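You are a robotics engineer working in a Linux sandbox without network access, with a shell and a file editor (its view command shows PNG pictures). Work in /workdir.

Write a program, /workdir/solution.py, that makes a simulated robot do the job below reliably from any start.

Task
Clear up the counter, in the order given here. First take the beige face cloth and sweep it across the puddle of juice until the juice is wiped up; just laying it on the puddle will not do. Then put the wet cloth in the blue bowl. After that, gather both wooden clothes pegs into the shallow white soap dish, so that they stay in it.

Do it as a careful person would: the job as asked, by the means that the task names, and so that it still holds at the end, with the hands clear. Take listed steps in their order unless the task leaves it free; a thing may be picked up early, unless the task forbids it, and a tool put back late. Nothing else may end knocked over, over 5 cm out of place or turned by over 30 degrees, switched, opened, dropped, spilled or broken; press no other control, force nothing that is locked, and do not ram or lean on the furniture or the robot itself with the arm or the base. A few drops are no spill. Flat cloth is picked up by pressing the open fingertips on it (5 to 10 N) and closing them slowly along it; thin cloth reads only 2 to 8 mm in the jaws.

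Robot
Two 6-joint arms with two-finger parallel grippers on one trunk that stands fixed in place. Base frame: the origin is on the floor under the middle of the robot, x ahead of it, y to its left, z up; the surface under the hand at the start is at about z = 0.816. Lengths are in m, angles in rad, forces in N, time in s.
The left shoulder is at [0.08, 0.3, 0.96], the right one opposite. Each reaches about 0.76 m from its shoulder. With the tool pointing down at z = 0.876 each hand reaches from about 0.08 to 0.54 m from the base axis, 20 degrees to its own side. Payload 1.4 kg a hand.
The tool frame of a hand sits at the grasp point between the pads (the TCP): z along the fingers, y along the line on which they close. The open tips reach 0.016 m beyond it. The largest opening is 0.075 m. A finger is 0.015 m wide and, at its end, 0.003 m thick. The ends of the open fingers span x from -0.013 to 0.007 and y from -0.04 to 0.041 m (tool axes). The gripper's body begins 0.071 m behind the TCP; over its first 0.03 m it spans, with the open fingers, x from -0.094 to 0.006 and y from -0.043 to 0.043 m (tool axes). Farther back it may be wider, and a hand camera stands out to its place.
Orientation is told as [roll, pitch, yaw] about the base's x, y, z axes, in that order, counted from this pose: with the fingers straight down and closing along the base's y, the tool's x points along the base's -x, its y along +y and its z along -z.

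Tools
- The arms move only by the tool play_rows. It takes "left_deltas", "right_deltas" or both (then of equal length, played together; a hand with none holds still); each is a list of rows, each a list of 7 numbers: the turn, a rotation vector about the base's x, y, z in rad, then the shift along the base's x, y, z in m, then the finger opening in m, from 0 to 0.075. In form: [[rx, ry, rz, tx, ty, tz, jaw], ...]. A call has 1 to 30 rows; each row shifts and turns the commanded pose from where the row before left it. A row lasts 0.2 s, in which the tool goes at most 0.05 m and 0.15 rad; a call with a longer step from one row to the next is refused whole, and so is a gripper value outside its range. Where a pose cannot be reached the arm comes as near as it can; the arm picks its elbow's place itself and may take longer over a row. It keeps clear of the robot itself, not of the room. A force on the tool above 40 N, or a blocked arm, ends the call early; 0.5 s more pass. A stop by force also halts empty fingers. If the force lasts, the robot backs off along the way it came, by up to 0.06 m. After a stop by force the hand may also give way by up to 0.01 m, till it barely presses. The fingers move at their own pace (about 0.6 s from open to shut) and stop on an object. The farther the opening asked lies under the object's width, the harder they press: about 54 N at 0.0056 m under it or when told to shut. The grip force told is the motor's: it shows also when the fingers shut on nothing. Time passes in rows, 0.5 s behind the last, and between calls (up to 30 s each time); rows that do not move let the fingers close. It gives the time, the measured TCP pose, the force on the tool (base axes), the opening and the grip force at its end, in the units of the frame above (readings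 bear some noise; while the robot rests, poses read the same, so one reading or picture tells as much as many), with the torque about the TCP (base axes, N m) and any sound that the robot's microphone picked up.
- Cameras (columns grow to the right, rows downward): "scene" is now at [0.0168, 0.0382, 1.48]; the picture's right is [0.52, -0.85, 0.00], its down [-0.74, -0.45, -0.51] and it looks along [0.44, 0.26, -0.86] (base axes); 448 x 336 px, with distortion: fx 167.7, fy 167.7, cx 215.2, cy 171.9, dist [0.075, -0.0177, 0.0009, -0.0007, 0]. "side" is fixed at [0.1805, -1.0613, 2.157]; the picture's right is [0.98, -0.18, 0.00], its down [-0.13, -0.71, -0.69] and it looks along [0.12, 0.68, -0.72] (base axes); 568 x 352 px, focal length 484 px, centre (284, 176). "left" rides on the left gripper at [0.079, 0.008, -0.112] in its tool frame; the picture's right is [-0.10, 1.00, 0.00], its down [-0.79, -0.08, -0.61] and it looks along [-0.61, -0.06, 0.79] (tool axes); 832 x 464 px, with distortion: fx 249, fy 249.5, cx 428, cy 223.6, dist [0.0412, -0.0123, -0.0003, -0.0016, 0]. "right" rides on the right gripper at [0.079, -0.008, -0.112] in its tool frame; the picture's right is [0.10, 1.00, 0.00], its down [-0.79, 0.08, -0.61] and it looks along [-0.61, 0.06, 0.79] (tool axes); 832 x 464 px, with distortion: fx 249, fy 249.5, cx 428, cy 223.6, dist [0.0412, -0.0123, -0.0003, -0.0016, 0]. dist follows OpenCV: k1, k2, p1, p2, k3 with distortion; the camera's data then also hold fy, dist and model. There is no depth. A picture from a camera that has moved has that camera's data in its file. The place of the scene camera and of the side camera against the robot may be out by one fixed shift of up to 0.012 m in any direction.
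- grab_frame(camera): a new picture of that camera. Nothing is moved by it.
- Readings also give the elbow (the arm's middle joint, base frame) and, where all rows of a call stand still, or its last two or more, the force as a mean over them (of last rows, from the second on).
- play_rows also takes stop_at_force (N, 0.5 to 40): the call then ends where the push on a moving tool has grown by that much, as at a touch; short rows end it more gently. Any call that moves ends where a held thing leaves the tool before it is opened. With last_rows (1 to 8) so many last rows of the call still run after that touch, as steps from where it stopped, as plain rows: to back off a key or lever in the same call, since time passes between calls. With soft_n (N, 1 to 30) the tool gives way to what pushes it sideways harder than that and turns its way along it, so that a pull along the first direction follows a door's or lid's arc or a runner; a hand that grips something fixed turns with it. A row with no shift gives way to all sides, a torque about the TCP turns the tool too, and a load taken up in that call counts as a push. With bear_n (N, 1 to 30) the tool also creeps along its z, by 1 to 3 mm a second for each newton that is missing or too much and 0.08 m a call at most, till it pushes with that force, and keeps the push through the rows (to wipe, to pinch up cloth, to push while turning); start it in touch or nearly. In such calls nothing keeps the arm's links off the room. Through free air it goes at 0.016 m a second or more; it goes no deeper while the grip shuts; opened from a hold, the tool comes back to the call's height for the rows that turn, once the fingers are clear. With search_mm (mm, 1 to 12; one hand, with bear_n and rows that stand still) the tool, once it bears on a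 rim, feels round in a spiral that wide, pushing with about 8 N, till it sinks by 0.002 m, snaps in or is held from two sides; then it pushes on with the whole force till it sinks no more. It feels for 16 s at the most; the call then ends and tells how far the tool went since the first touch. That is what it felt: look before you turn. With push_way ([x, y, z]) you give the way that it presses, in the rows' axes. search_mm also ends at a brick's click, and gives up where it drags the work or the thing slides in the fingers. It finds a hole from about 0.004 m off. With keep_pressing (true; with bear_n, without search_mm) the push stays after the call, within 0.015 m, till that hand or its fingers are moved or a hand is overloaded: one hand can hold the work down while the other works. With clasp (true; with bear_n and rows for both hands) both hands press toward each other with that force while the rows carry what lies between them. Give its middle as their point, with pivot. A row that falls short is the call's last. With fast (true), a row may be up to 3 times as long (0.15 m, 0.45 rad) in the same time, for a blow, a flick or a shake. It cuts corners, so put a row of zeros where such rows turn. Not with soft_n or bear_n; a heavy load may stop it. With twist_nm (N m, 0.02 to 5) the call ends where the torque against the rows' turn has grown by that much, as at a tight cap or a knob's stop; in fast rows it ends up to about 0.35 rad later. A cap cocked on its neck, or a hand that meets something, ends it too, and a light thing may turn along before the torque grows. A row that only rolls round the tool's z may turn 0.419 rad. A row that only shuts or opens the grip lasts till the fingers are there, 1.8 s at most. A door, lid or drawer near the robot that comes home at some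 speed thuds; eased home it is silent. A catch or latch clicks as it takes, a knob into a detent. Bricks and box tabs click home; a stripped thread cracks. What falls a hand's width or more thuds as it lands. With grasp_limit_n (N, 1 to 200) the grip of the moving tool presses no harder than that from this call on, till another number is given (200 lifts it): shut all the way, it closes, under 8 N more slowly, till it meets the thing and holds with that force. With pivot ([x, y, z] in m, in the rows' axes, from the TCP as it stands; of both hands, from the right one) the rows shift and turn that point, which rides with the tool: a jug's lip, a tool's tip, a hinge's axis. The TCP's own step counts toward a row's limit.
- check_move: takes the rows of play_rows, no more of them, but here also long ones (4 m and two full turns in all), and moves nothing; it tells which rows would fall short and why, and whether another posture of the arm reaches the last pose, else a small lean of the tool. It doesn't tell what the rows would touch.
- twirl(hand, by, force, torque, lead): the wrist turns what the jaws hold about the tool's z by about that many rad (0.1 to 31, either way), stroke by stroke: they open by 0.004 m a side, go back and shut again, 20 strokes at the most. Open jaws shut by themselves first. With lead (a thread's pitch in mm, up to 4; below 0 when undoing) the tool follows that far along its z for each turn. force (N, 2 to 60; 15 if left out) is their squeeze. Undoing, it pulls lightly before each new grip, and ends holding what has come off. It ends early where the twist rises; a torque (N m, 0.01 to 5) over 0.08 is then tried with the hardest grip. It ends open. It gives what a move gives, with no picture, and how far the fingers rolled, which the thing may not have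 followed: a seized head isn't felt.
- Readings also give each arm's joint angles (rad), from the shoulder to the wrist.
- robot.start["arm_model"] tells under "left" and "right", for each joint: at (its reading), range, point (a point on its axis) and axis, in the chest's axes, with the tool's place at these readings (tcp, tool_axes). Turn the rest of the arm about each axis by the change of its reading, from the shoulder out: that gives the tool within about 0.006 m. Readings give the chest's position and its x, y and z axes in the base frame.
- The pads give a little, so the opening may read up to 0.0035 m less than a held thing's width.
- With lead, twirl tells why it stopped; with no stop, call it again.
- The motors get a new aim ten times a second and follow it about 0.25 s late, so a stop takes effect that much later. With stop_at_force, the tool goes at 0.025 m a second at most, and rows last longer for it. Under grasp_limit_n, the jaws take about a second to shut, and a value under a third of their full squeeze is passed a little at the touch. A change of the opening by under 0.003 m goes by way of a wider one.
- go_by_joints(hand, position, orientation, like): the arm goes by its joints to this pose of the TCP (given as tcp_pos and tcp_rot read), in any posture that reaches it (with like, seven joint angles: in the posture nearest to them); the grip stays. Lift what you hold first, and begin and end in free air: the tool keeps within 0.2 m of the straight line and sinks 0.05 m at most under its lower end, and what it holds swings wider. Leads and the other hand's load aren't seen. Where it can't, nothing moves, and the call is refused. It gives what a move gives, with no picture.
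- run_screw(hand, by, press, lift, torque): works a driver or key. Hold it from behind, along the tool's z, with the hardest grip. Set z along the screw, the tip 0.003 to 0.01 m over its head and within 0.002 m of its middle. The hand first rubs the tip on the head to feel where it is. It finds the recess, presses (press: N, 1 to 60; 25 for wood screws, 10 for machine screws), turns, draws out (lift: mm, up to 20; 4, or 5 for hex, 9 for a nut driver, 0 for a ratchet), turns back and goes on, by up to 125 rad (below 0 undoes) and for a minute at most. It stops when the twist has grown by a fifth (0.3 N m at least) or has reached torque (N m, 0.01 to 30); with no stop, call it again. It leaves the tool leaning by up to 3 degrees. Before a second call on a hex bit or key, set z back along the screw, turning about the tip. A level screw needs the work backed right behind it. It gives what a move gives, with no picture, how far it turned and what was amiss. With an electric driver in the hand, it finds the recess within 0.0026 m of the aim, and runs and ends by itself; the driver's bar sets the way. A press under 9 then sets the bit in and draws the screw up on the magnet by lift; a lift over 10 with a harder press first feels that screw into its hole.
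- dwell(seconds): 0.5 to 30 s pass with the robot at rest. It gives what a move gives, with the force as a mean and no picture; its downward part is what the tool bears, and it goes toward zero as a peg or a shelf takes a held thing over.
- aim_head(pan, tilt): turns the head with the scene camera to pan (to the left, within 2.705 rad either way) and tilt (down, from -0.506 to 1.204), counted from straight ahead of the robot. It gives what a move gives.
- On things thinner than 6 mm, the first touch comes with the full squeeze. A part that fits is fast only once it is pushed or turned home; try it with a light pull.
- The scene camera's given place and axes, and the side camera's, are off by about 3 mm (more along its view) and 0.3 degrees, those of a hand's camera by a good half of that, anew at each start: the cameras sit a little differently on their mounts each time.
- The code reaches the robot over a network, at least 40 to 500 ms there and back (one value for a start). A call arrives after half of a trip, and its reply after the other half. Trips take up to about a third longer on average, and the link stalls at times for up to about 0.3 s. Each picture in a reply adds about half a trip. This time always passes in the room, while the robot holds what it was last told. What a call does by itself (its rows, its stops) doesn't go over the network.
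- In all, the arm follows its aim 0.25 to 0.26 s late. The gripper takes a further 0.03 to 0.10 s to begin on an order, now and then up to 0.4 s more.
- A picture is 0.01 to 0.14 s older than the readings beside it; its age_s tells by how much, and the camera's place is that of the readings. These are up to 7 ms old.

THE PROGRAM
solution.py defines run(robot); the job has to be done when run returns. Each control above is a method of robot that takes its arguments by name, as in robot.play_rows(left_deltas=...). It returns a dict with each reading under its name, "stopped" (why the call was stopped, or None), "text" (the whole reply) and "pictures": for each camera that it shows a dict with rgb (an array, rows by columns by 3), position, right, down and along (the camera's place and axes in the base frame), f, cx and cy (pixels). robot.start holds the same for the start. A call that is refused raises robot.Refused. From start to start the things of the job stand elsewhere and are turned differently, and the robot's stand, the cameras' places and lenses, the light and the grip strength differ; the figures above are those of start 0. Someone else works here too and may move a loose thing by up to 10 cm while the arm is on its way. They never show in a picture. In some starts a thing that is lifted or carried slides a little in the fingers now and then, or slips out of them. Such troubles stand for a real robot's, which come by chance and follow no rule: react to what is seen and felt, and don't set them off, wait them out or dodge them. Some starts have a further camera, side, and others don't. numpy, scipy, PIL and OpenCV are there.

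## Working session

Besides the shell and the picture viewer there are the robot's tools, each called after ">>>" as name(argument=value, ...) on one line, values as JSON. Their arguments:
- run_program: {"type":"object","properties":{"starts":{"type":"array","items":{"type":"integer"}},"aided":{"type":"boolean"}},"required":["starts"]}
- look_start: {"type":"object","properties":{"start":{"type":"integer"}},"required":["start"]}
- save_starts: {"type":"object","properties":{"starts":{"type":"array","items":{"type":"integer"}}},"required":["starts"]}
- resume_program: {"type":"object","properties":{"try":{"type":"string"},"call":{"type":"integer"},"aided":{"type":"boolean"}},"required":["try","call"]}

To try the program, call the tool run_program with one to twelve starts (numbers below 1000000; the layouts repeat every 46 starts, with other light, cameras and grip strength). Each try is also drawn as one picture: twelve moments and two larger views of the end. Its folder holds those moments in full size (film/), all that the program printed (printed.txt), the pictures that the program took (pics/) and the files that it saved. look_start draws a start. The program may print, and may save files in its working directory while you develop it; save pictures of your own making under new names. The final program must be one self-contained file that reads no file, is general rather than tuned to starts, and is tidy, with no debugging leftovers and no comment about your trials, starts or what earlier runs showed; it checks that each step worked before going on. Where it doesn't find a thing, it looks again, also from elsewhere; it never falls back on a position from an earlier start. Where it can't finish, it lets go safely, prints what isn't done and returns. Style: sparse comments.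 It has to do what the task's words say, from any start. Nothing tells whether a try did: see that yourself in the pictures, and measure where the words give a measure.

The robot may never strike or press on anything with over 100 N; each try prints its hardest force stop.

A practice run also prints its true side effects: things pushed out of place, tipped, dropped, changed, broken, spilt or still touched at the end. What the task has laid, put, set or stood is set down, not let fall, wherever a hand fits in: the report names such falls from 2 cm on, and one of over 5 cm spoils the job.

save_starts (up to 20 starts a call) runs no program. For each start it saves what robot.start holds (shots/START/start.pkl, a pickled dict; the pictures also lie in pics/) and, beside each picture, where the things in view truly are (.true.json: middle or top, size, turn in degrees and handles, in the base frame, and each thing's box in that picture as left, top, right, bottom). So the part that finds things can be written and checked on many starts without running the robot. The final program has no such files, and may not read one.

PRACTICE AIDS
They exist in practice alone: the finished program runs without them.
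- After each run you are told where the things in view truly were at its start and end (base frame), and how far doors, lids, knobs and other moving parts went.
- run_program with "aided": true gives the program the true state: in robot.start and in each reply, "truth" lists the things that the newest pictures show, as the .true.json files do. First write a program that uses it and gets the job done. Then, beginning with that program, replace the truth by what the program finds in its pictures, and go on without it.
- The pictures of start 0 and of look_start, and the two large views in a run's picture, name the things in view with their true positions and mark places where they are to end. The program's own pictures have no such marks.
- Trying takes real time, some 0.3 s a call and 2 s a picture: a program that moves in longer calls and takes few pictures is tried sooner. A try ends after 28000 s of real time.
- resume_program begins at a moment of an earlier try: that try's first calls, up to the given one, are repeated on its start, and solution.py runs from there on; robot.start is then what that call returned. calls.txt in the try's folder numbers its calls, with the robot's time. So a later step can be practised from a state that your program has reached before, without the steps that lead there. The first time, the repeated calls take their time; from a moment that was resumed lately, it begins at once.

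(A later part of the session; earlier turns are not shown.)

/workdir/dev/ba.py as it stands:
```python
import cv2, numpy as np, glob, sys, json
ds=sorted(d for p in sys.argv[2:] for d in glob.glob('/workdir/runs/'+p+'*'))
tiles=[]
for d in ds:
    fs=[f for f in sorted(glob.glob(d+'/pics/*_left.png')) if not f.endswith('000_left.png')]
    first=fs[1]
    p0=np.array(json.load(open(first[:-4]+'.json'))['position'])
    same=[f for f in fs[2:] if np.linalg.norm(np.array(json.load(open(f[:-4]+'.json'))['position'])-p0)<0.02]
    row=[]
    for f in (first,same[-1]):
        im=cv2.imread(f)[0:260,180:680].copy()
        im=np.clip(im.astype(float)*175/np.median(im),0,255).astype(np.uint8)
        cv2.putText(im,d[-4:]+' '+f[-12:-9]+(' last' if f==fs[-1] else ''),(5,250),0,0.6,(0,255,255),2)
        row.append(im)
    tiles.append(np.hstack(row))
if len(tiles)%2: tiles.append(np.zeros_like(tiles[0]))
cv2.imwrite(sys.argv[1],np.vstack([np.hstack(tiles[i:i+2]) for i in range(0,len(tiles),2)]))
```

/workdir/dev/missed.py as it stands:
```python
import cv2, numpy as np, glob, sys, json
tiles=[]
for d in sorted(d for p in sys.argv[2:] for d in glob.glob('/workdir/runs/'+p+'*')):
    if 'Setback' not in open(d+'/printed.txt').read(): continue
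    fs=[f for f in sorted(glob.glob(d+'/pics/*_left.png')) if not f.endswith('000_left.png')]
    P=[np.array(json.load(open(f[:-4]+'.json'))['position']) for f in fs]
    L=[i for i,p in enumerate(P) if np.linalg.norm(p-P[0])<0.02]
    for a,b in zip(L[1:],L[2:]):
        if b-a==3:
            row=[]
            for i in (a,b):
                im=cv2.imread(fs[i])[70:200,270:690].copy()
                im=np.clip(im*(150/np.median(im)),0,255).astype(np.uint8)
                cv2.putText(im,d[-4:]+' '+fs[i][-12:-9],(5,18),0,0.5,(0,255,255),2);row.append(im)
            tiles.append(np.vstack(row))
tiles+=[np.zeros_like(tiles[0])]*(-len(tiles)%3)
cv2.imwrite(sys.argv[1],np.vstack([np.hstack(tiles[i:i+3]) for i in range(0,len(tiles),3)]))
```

View /workdir/dev/a.png

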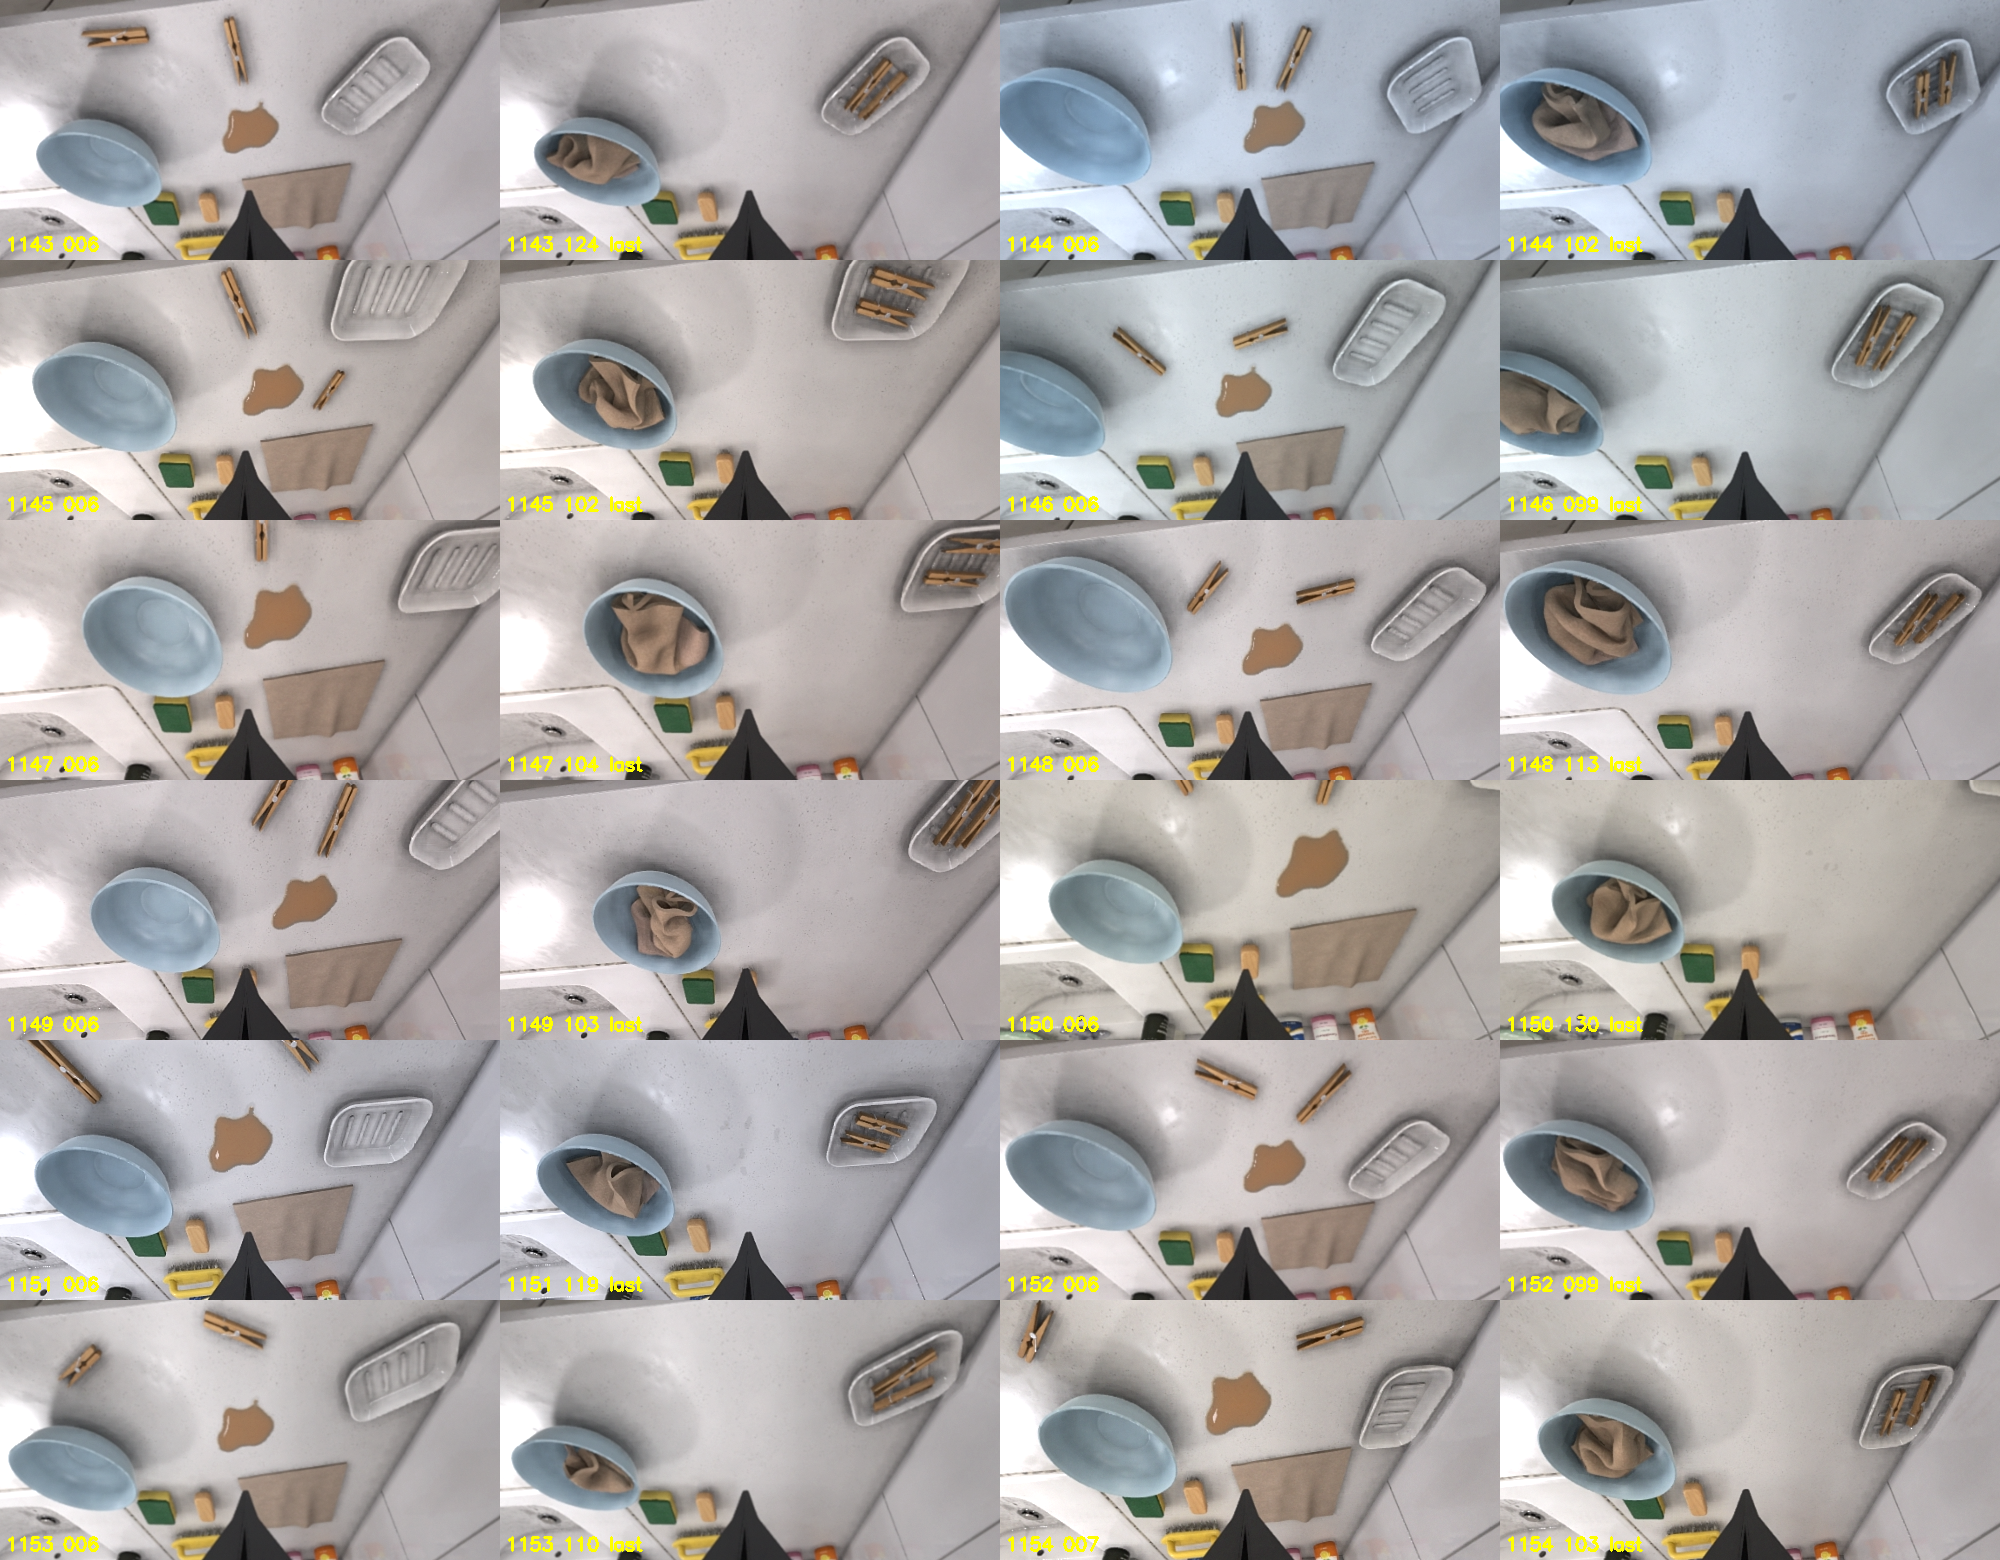

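View /workdir/dev/b.png

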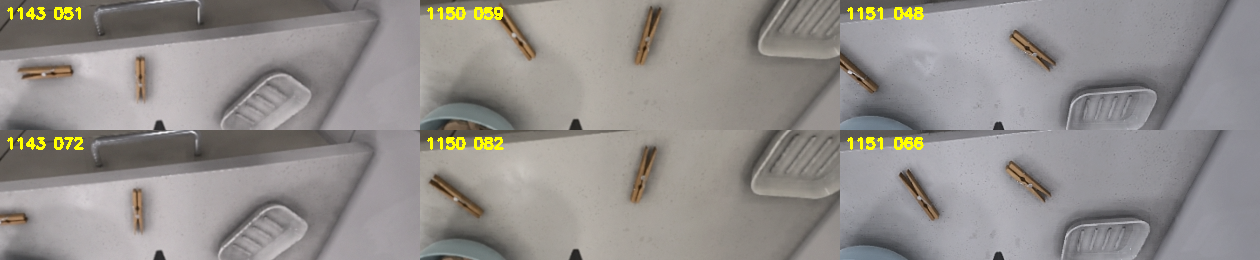

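>>> run_program(starts=[1155,1157,1158,1159,1160,1161,1162,1163,1164,1168,1170,1172])

```text
start 1155: the program ran to its end; ended at 191 s after 74 calls; force stops 0; side effects: none; picture: runs/049_start1155/film.png
truly, at the start (base frame, m): face cloth middle [0.715, 0.278, 0.82]; small plastic bowl middle [0.425, -0.043, 0.852], turned 91.0 degrees; clothes peg middle [0.406, 0.226, 0.821], turned 31.0 degrees; soap dish middle [0.469, 0.325, 0.828], turned 9.0 degrees; clothes peg middle [0.424, 0.131, 0.821], turned 5.0 degrees; top towel drawer middle [0.543, 0.194, 0.657], slid to 0.0 (shut 0.0, open 0.4); nail brush middle [0.68, 0.08, 0.833], turned -5.0 degrees; sponge middle [0.68, -0.03, 0.832]; left cupboard door middle [0.359, -0.291, 0.443], turned to 0.0 degrees (shut 0.0, open 95.0)
truly, at the end (base frame, m): face cloth middle [0.423, -0.048, 0.847]; small plastic bowl middle [0.425, -0.043, 0.852], turned 91.0 degrees; clothes peg middle [0.463, 0.323, 0.83], turned 3.0 degrees; soap dish middle [0.468, 0.328, 0.828], turned 8.0 degrees; clothes peg middle [0.465, 0.352, 0.829], turned 6.0 degrees; sponge middle [0.68, -0.03, 0.832]; nail brush middle [0.68, 0.08, 0.833], turned -5.0 degrees; left cupboard door middle [0.359, -0.291, 0.443], turned to 0.0 degrees (shut 0.0, open 95.0)
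truly, parts that move: top towel drawer slides from 0 (shut) to 400 (open) mm: 0 at the start, 0 to 0 on the way, 0 at the end; left cupboard door turns from 0 (shut) to 95 (open) degrees: 0 at the start, 0 to 0 on the way, 0 at the end; shower gel bottle flip lid turns from 0 (shut) to 150 (open) degrees: -0 at the start, -0 to -0 on the way, -0 at the end; conditioner bottle flip lid turns from 0 (shut) to 150 (open) degrees: -0 at the start, -0 to -0 on the way, -0 at the end; cream cleaner flip lid turns from 0 (shut) to 150 (open) degrees: -0 at the start, -0 to -0 on the way, -0 at the end; second towel drawer slides from 0 (shut) to 400 (open) mm: 0 at the start, 0 to 0 on the way, 0 at the end; spray bottle trigger turns from 0 (shut) to 20 (open) degrees: -0 at the start, -0 to -0 on the way, -0 at the end

start 1157: the program ran to its end; ended at 261 s after 102 calls; force stops 0; side effects: none; picture: runs/049_start1157/film.png
truly, at the start (base frame, m): face cloth middle [0.765, 0.328, 0.82]; small plastic bowl middle [0.519, -0.015, 0.852], turned -67.0 degrees; clothes peg middle [0.457, 0.227, 0.821], turned 88.0 degrees; soap dish middle [0.563, 0.373, 0.828], turned -152.0 degrees; clothes peg middle [0.548, 0.16, 0.821], turned -18.0 degrees; top towel drawer middle [0.593, 0.244, 0.657], slid to 0.0 (shut 0.0, open 0.4); nail brush middle [0.73, 0.13, 0.833], turned -5.0 degrees; sponge middle [0.73, 0.02, 0.832]; left cupboard door middle [0.409, -0.241, 0.443], turned to 0.0 degrees (shut 0.0, open 95.0)
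truly, at the end (base frame, m): face cloth middle [0.517, -0.007, 0.851]; small plastic bowl middle [0.519, -0.015, 0.852], turned -67.0 degrees; clothes peg middle [0.558, 0.385, 0.83], turned -153.0 degrees; soap dish middle [0.563, 0.373, 0.828], turned -152.0 degrees; clothes peg middle [0.565, 0.357, 0.83], turned 26.0 degrees; nail brush middle [0.73, 0.13, 0.833], turned -5.0 degrees; left cupboard door middle [0.409, -0.241, 0.443], turned to 0.0 degrees (shut 0.0, open 95.0)
truly, parts that move: top towel drawer slides from 0 (shut) to 400 (open) mm: 0 at the start, 0 to 0 on the way, 0 at the end; left cupboard door turns from 0 (shut) to 95 (open) degrees: 0 at the start, 0 to 0 on the way, 0 at the end; shower gel bottle flip lid turns from 0 (shut) to 150 (open) degrees: -0 at the start, -0 to -0 on the way, -0 at the end; conditioner bottle flip lid turns from 0 (shut) to 150 (open) degrees: -0 at the start, -0 to -0 on the way, -0 at the end; cream cleaner flip lid turns from 0 (shut) to 150 (open) degrees: -0 at the start, -0 to -0 on the way, -0 at the end; second towel drawer slides from 0 (shut) to 400 (open) mm: 0 at the start, 0 to 0 on the way, 0 at the end; spray bottle trigger turns from 0 (shut) to 20 (open) degrees: -0 at the start, -0 to -0 on the way, -0 at the end
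Setback: the fingers did not shut on the peg alone

start 1158: the program ran to its end; ended at 220 s after 79 calls; force stops 0; side effects: none; picture: runs/049_start1158/film.png
truly, at the start (base frame, m): face cloth middle [0.765, 0.328, 0.82]; small plastic bowl middle [0.495, -0.056, 0.852], turned 1.0 degrees; clothes peg middle [0.425, 0.256, 0.821], turned 104.0 degrees; soap dish middle [0.459, 0.39, 0.828], turned -82.0 degrees; clothes peg middle [0.405, 0.092, 0.821], turned -152.0 degrees; top towel drawer middle [0.593, 0.244, 0.657], slid to 0.0 (shut 0.0, open 0.4); nail brush middle [0.73, 0.13, 0.833], turned -5.0 degrees; sponge middle [0.73, 0.02, 0.832]; left cupboard door middle [0.409, -0.241, 0.443], turned to 0.0 degrees (shut 0.0, open 95.0)
truly, at the end (base frame, m): face cloth middle [0.489, -0.057, 0.848]; small plastic bowl middle [0.495, -0.056, 0.852], turned 1.0 degrees; clothes peg middle [0.449, 0.399, 0.83], turned -100.0 degrees; soap dish middle [0.458, 0.39, 0.828], turned -82.0 degrees; clothes peg middle [0.474, 0.382, 0.83], turned -101.0 degrees; nail brush middle [0.73, 0.13, 0.833], turned -5.0 degrees; left cupboard door middle [0.409, -0.241, 0.443], turned to 0.0 degrees (shut 0.0, open 95.0)
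truly, parts that move: top towel drawer slides from 0 (shut) to 400 (open) mm: 0 at the start, 0 to 0 on the way, 0 at the end; left cupboard door turns from 0 (shut) to 95 (open) degrees: 0 at the start, 0 to 0 on the way, 0 at the end; shower gel bottle flip lid turns from 0 (shut) to 150 (open) degrees: -0 at the start, -0 to -0 on the way, -0 at the end; conditioner bottle flip lid turns from 0 (shut) to 150 (open) degrees: -0 at the start, -0 to -0 on the way, -0 at the end; cream cleaner flip lid turns from 0 (shut) to 150 (open) degrees: -0 at the start, -0 to -0 on the way, -0 at the end; second towel drawer slides from 0 (shut) to 400 (open) mm: 0 at the start, 0 to 0 on the way, 0 at the end

start 1159: the program ran to its end; ended at 195 s after 83 calls; force stops 0; side effects: none; picture: runs/049_start1159/film.png
truly, at the start (base frame, m): face cloth middle [0.715, 0.378, 0.82]; small plastic bowl middle [0.468, -0.014, 0.852], turned 165.0 degrees; clothes peg middle [0.478, 0.369, 0.821], turned 9.0 degrees; soap dish middle [0.5, 0.486, 0.828], turned -94.0 degrees; clothes peg middle [0.397, 0.269, 0.821], turned 55.0 degrees; top towel drawer middle [0.543, 0.294, 0.657], slid to 0.0 (shut 0.0, open 0.4); nail brush middle [0.68, 0.18, 0.833], turned -5.0 degrees; sponge middle [0.68, 0.07, 0.832]
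truly, at the end (base frame, m): face cloth middle [0.46, -0.025, 0.848]; small plastic bowl middle [0.468, -0.014, 0.852], turned 165.0 degrees; clothes peg middle [0.489, 0.488, 0.83], turned 83.0 degrees; soap dish middle [0.5, 0.486, 0.828], turned -94.0 degrees; clothes peg middle [0.524, 0.486, 0.829], turned 84.0 degrees; nail brush middle [0.68, 0.18, 0.833], turned -5.0 degrees; sponge middle [0.68, 0.07, 0.832]
truly, parts that move: top towel drawer slides from 0 (shut) to 400 (open) mm: 0 at the start, 0 to 0 on the way, 0 at the end; shower gel bottle flip lid turns from 0 (shut) to 150 (open) degrees: -0 at the start, -0 to -0 on the way, -0 at the end; conditioner bottle flip lid turns from 0 (shut) to 150 (open) degrees: -0 at the start, -0 to -0 on the way, -0 at the end; cream cleaner flip lid turns from 0 (shut) to 150 (open) degrees: -0 at the start, -0 to -0 on the way, -0 at the end; second towel drawer slides from 0 (shut) to 400 (open) mm: 0 at the start, 0 to 0 on the way, 0 at the end

start 1160: the program ran to its end; ended at 234 s after 93 calls; force stops 0; side effects: none; picture: runs/049_start1160/film.png
truly, at the start (base frame, m): face cloth middle [0.765, 0.328, 0.82]; small plastic bowl middle [0.526, -0.022, 0.852], turned -3.0 degrees; clothes peg middle [0.409, 0.218, 0.821], turned 40.0 degrees; soap dish middle [0.49, 0.403, 0.828], turned 154.0 degrees; clothes peg middle [0.446, 0.127, 0.821], turned -89.0 degrees; top towel drawer middle [0.593, 0.244, 0.657], slid to 0.0 (shut 0.0, open 0.4); nail brush middle [0.73, 0.13, 0.833], turned -5.0 degrees; sponge middle [0.73, 0.02, 0.832]; left cupboard door middle [0.409, -0.241, 0.443], turned to 0.0 degrees (shut 0.0, open 95.0)
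truly, at the end (base frame, m): face cloth middle [0.522, -0.021, 0.847]; small plastic bowl middle [0.526, -0.022, 0.852], turned -3.0 degrees; clothes peg middle [0.493, 0.43, 0.83], turned -18.0 degrees; soap dish middle [0.491, 0.405, 0.828], turned 154.0 degrees; clothes peg middle [0.489, 0.398, 0.83], turned -16.0 degrees; nail brush middle [0.73, 0.13, 0.833], turned -5.0 degrees; left cupboard door middle [0.409, -0.241, 0.443], turned to 0.0 degrees (shut 0.0, open 95.0)
truly, parts that move: top towel drawer slides from 0 (shut) to 400 (open) mm: 0 at the start, 0 to 0 on the way, 0 at the end; left cupboard door turns from 0 (shut) to 95 (open) degrees: 0 at the start, 0 to 0 on the way, 0 at the end; shower gel bottle flip lid turns from 0 (shut) to 150 (open) degrees: -0 at the start, -0 to -0 on the way, -0 at the end; conditioner bottle flip lid turns from 0 (shut) to 150 (open) degrees: -0 at the start, -0 to -0 on the way, -0 at the end; cream cleaner flip lid turns from 0 (shut) to 150 (open) degrees: -0 at the start, -0 to -0 on the way, -0 at the end; second towel drawer slides from 0 (shut) to 400 (open) mm: 0 at the start, 0 to 0 on the way, 0 at the end
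Setback: the fingers did not shut on the peg alone

start 1161: the program ran to its end; ended at 214 s after 80 calls; force stops 0; side effects: none; picture: runs/049_start1161/film.png
truly, at the start (base frame, m): face cloth middle [0.765, 0.378, 0.82]; small plastic bowl middle [0.507, 0.03, 0.852], turned 97.0 degrees; clothes peg middle [0.427, 0.313, 0.821], turned 56.0 degrees; soap dish middle [0.528, 0.505, 0.828], turned -96.0 degrees; clothes peg middle [0.511, 0.212, 0.821], turned -176.0 degrees; top towel drawer middle [0.593, 0.294, 0.657], slid to 0.0 (shut 0.0, open 0.4); nail brush middle [0.73, 0.18, 0.833], turned -5.0 degrees; sponge middle [0.73, 0.07, 0.832]
truly, at the end (base frame, m): face cloth middle [0.501, 0.037, 0.849]; small plastic bowl middle [0.507, 0.03, 0.852], turned 97.0 degrees; clothes peg middle [0.517, 0.504, 0.83], turned 72.0 degrees; soap dish middle [0.528, 0.505, 0.828], turned -96.0 degrees; clothes peg middle [0.547, 0.498, 0.83], turned -109.0 degrees; nail brush middle [0.73, 0.18, 0.833], turned -5.0 degrees; sponge middle [0.73, 0.07, 0.832]
truly, parts that move: top towel drawer slides from 0 (shut) to 400 (open) mm: 0 at the start, 0 to 0 on the way, 0 at the end; shower gel bottle flip lid turns from 0 (shut) to 150 (open) degrees: -0 at the start, -0 to -0 on the way, -0 at the end; conditioner bottle flip lid turns from 0 (shut) to 150 (open) degrees: -0 at the start, -0 to -0 on the way, -0 at the end; cream cleaner flip lid turns from 0 (shut) to 150 (open) degrees: -0 at the start, -0 to -0 on the way, -0 at the end; second towel drawer slides from 0 (shut) to 400 (open) mm: 0 at the start, 0 to 0 on the way, 0 at the end

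start 1162: the program ran to its end; ended at 210 s after 82 calls; force stops 0; side effects: none; picture: runs/049_start1162/film.png
truly, at the start (base frame, m): face cloth middle [0.715, 0.378, 0.82]; small plastic bowl middle [0.452, 0.013, 0.852], turned -71.0 degrees; clothes peg middle [0.379, 0.379, 0.821], turned 21.0 degrees; soap dish middle [0.455, 0.513, 0.828], turned 73.0 degrees; clothes peg middle [0.452, 0.168, 0.821], turned -53.0 degrees; top towel drawer middle [0.543, 0.294, 0.657], slid to 0.0 (shut 0.0, open 0.4); nail brush middle [0.68, 0.18, 0.833], turned -5.0 degrees; sponge middle [0.68, 0.07, 0.832]
truly, at the end (base frame, m): face cloth middle [0.46, 0.01, 0.851]; small plastic bowl middle [0.452, 0.013, 0.852], turned -72.0 degrees; clothes peg middle [0.461, 0.508, 0.83], turned 59.0 degrees; soap dish middle [0.448, 0.512, 0.828], turned 73.0 degrees; clothes peg middle [0.424, 0.517, 0.83], turned 73.0 degrees; nail brush middle [0.68, 0.18, 0.833], turned -5.0 degrees; sponge middle [0.68, 0.07, 0.832]
truly, parts that move: top towel drawer slides from 0 (shut) to 400 (open) mm: 0 at the start, 0 to 0 on the way, 0 at the end; shower gel bottle flip lid turns from 0 (shut) to 150 (open) degrees: -0 at the start, -0 to -0 on the way, -0 at the end; conditioner bottle flip lid turns from 0 (shut) to 150 (open) degrees: -0 at the start, -0 to -0 on the way, -0 at the end; cream cleaner flip lid turns from 0 (shut) to 150 (open) degrees: -0 at the start, -0 to -0 on the way, -0 at the end; second towel drawer slides from 0 (shut) to 400 (open) mm: 0 at the start, 0 to 0 on the way, 0 at the end; spray bottle trigger turns from 0 (shut) to 20 (open) degrees: -0 at the start, -0 to -0 on the way, -0 at the end

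start 1163: the program ran to its end; ended at 257 s after 97 calls; force stops 0; side effects: none; picture: runs/049_start1163/film.png
truly, at the start (base frame, m): face cloth middle [0.765, 0.328, 0.82]; small plastic bowl middle [0.541, -0.021, 0.852], turned 18.0 degrees; clothes peg middle [0.425, 0.325, 0.821], turned -139.0 degrees; soap dish middle [0.426, 0.435, 0.828], turned 88.0 degrees; clothes peg middle [0.411, 0.208, 0.821], turned -54.0 degrees; top towel drawer middle [0.593, 0.244, 0.657], slid to 0.0 (shut 0.0, open 0.4); nail brush middle [0.73, 0.13, 0.833], turned -5.0 degrees; sponge middle [0.73, 0.02, 0.832]; left cupboard door middle [0.409, -0.241, 0.443], turned to 0.0 degrees (shut 0.0, open 95.0)
truly, at the end (base frame, m): face cloth middle [0.542, -0.009, 0.851]; small plastic bowl middle [0.541, -0.021, 0.852], turned 18.0 degrees; clothes peg middle [0.41, 0.432, 0.83], turned -106.0 degrees; soap dish middle [0.426, 0.435, 0.828], turned 88.0 degrees; clothes peg middle [0.442, 0.423, 0.83], turned 80.0 degrees; nail brush middle [0.73, 0.13, 0.833], turned -5.0 degrees; left cupboard door middle [0.409, -0.241, 0.443], turned to 0.0 degrees (shut 0.0, open 95.0)
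truly, parts that move: top towel drawer slides from 0 (shut) to 400 (open) mm: 0 at the start, 0 to 0 on the way, 0 at the end; left cupboard door turns from 0 (shut) to 95 (open) degrees: 0 at the start, 0 to 0 on the way, 0 at the end; shower gel bottle flip lid turns from 0 (shut) to 150 (open) degrees: -0 at the start, -0 to -0 on the way, -0 at the end; conditioner bottle flip lid turns from 0 (shut) to 150 (open) degrees: -0 at the start, -0 to -0 on the way, -0 at the end; cream cleaner flip lid turns from 0 (shut) to 150 (open) degrees: -0 at the start, -0 to -0 on the way, -0 at the end; second towel drawer slides from 0 (shut) to 400 (open) mm: 0 at the start, 0 to 0 on the way, 0 at the end
Setback: the fingers did not shut on the peg alone

start 1164: the program ran to its end; ended at 207 s after 88 calls; force stops 0; side effects: none; picture: runs/049_start1164/film.png
truly, at the start (base frame, m): face cloth middle [0.765, 0.278, 0.82]; small plastic bowl middle [0.51, -0.093, 0.852], turned -45.0 degrees; clothes peg middle [0.429, 0.173, 0.821], turned -164.0 degrees; soap dish middle [0.446, 0.352, 0.828], turned 3.0 degrees; clothes peg middle [0.42, 0.105, 0.821], turned 87.0 degrees; top towel drawer middle [0.593, 0.194, 0.657], slid to 0.0 (shut 0.0, open 0.4); nail brush middle [0.73, 0.08, 0.833], turned -5.0 degrees; sponge middle [0.73, -0.03, 0.832]; left cupboard door middle [0.409, -0.291, 0.443], turned to 0.0 degrees (shut 0.0, open 95.0)
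truly, at the end (base frame, m): face cloth middle [0.517, -0.094, 0.847]; small plastic bowl middle [0.51, -0.093, 0.852], turned -45.0 degrees; clothes peg middle [0.442, 0.364, 0.83], turned -173.0 degrees; soap dish middle [0.446, 0.352, 0.828], turned 4.0 degrees; clothes peg middle [0.443, 0.337, 0.83], turned -172.0 degrees; sponge middle [0.73, -0.03, 0.832]; nail brush middle [0.73, 0.08, 0.833], turned -5.0 degrees; left cupboard door middle [0.409, -0.291, 0.443], turned to 0.0 degrees (shut 0.0, open 95.0)
truly, parts that move: top towel drawer slides from 0 (shut) to 400 (open) mm: 0 at the start, 0 to 0 on the way, 0 at the end; left cupboard door turns from 0 (shut) to 95 (open) degrees: 0 at the start, 0 to 0 on the way, 0 at the end; shower gel bottle flip lid turns from 0 (shut) to 150 (open) degrees: -0 at the start, -0 to -0 on the way, -0 at the end; conditioner bottle flip lid turns from 0 (shut) to 150 (open) degrees: -0 at the start, -0 to -0 on the way, -0 at the end; cream cleaner flip lid turns from 0 (shut) to 150 (open) degrees: -0 at the start, -0 to -0 on the way, -0 at the end; second towel drawer slides from 0 (shut) to 400 (open) mm: 0 at the start, 0 to 0 on the way, 0 at the end; spray bottle trigger turns from 0 (shut) to 20 (open) degrees: -0 at the start, -0 to -0 on the way, -0 at the end
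Setback: the fingers did not shut on the peg alone

start 1168: the program ran to its end; ended at 192 s after 77 calls; force stops 0; side effects: none; picture: runs/049_start1168/film.png
truly, at the start (base frame, m): face cloth middle [0.765, 0.328, 0.82]; small plastic bowl middle [0.485, -0.069, 0.852], turned -33.0 degrees; clothes peg middle [0.412, 0.354, 0.821], turned 100.0 degrees; soap dish middle [0.538, 0.377, 0.828], turned 117.0 degrees; clothes peg middle [0.407, 0.19, 0.821], turned -145.0 degrees; top towel drawer middle [0.593, 0.244, 0.657], slid to 0.0 (shut 0.0, open 0.4); nail brush middle [0.73, 0.13, 0.833], turned -5.0 degrees; sponge middle [0.73, 0.02, 0.832]; left cupboard door middle [0.409, -0.241, 0.443], turned to 0.0 degrees (shut 0.0, open 95.0)
truly, at the end (base frame, m): face cloth middle [0.476, -0.062, 0.851]; small plastic bowl middle [0.485, -0.069, 0.852], turned -33.0 degrees; clothes peg middle [0.537, 0.382, 0.83], turned -55.0 degrees; soap dish middle [0.542, 0.38, 0.828], turned 118.0 degrees; clothes peg middle [0.563, 0.398, 0.829], turned 125.0 degrees; nail brush middle [0.73, 0.13, 0.833], turned -5.0 degrees; left cupboard door middle [0.409, -0.241, 0.443], turned to 0.0 degrees (shut 0.0, open 95.0)
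truly, parts that move: top towel drawer slides from 0 (shut) to 400 (open) mm: 0 at the start, 0 to 0 on the way, 0 at the end; left cupboard door turns from 0 (shut) to 95 (open) degrees: 0 at the start, 0 to 0 on the way, 0 at the end; shower gel bottle flip lid turns from 0 (shut) to 150 (open) degrees: -0 at the start, -0 to -0 on the way, -0 at the end; conditioner bottle flip lid turns from 0 (shut) to 150 (open) degrees: -0 at the start, -0 to -0 on the way, -0 at the end; cream cleaner flip lid turns from 0 (shut) to 150 (open) degrees: -0 at the start, -0 to -0 on the way, -0 at the end; second towel drawer slides from 0 (shut) to 400 (open) mm: 0 at the start, 0 to 0 on the way, 0 at the end

start 1170: the program ran to its end; ended at 207 s after 85 calls; force stops 0; side effects: none; picture: runs/049_start1170/film.png
truly, at the start (base frame, m): face cloth middle [0.765, 0.328, 0.82]; small plastic bowl middle [0.549, 0.014, 0.852], turned -99.0 degrees; clothes peg middle [0.421, 0.325, 0.821], turned 36.0 degrees; soap dish middle [0.428, 0.443, 0.828], turned 107.0 degrees; clothes peg middle [0.413, 0.145, 0.821], turned 21.0 degrees; top towel drawer middle [0.593, 0.244, 0.657], slid to 0.0 (shut 0.0, open 0.4); nail brush middle [0.73, 0.13, 0.833], turned -5.0 degrees; sponge middle [0.73, 0.02, 0.832]; left cupboard door middle [0.409, -0.241, 0.443], turned to 0.0 degrees (shut 0.0, open 95.0)
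truly, at the end (base frame, m): face cloth middle [0.546, 0.004, 0.848]; small plastic bowl middle [0.549, 0.014, 0.852], turned -99.0 degrees; clothes peg middle [0.453, 0.445, 0.829], turned 103.0 degrees; soap dish middle [0.428, 0.443, 0.828], turned 107.0 degrees; clothes peg middle [0.415, 0.433, 0.83], turned 95.0 degrees; nail brush middle [0.73, 0.13, 0.833], turned -5.0 degrees; left cupboard door middle [0.409, -0.241, 0.443], turned to 0.0 degrees (shut 0.0, open 95.0)
truly, parts that move: top towel drawer slides from 0 (shut) to 400 (open) mm: 0 at the start, 0 to 0 on the way, 0 at the end; left cupboard door turns from 0 (shut) to 95 (open) degrees: 0 at the start, 0 to 0 on the way, 0 at the end; shower gel bottle flip lid turns from 0 (shut) to 150 (open) degrees: -0 at the start, -0 to -0 on the way, -0 at the end; conditioner bottle flip lid turns from 0 (shut) to 150 (open) degrees: -0 at the start, -0 to -0 on the way, -0 at the end; cream cleaner flip lid turns from 0 (shut) to 150 (open) degrees: -0 at the start, -0 to -0 on the way, -0 at the end; second towel drawer slides from 0 (shut) to 400 (open) mm: 0 at the start, 0 to 0 on the way, 0 at the end

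start 1172: the program ran to its end; ended at 227 s after 80 calls; force stops 0; side effects: none; picture: runs/049_start1172/film.png
truly, at the start (base frame, m): face cloth middle [0.715, 0.328, 0.82]; small plastic bowl middle [0.465, -0.069, 0.852], turned -98.0 degrees; clothes peg middle [0.402, 0.248, 0.821], turned -18.0 degrees; soap dish middle [0.508, 0.412, 0.828], turned 98.0 degrees; clothes peg middle [0.383, 0.081, 0.821], turned 119.0 degrees; top towel drawer middle [0.543, 0.244, 0.657], slid to 0.0 (shut 0.0, open 0.4); nail brush middle [0.68, 0.13, 0.833], turned -5.0 degrees; sponge middle [0.68, 0.02, 0.832]; left cupboard door middle [0.359, -0.241, 0.443], turned to 0.0 degrees (shut 0.0, open 95.0)
truly, at the end (base frame, m): face cloth middle [0.465, -0.07, 0.847]; small plastic bowl middle [0.465, -0.069, 0.852], turned -98.0 degrees; clothes peg middle [0.499, 0.41, 0.83], turned 86.0 degrees; soap dish middle [0.507, 0.412, 0.828], turned 98.0 degrees; clothes peg middle [0.526, 0.409, 0.83], turned -94.0 degrees; nail brush middle [0.68, 0.13, 0.833], turned -5.0 degrees; sponge middle [0.68, 0.02, 0.832]; left cupboard door middle [0.359, -0.241, 0.443], turned to 0.0 degrees (shut 0.0, open 95.0)
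truly, parts that move: top towel drawer slides from 0 (shut) to 400 (open) mm: 0 at the start, 0 to 0 on the way, 0 at the end; left cupboard door turns from 0 (shut) to 95 (open) degrees: 0 at the start, 0 to 0 on the way, 0 at the end; shower gel bottle flip lid turns from 0 (shut) to 150 (open) degrees: -0 at the start, -0 to -0 on the way, -0 at the end; conditioner bottle flip lid turns from 0 (shut) to 150 (open) degrees: -0 at the start, -0 to -0 on the way, -0 at the end; cream cleaner flip lid turns from 0 (shut) to 150 (open) degrees: -0 at the start, -0 to -0 on the way, -0 at the end; second towel drawer slides from 0 (shut) to 400 (open) mm: 0 at the start, 0 to 0 on the way, 0 at the end
```

```bash
cd /workdir && python3 dev/ba.py dev/a.png 049_ && python3 dev/missed.py dev/b.png 049_
```

```text
(no output)
```

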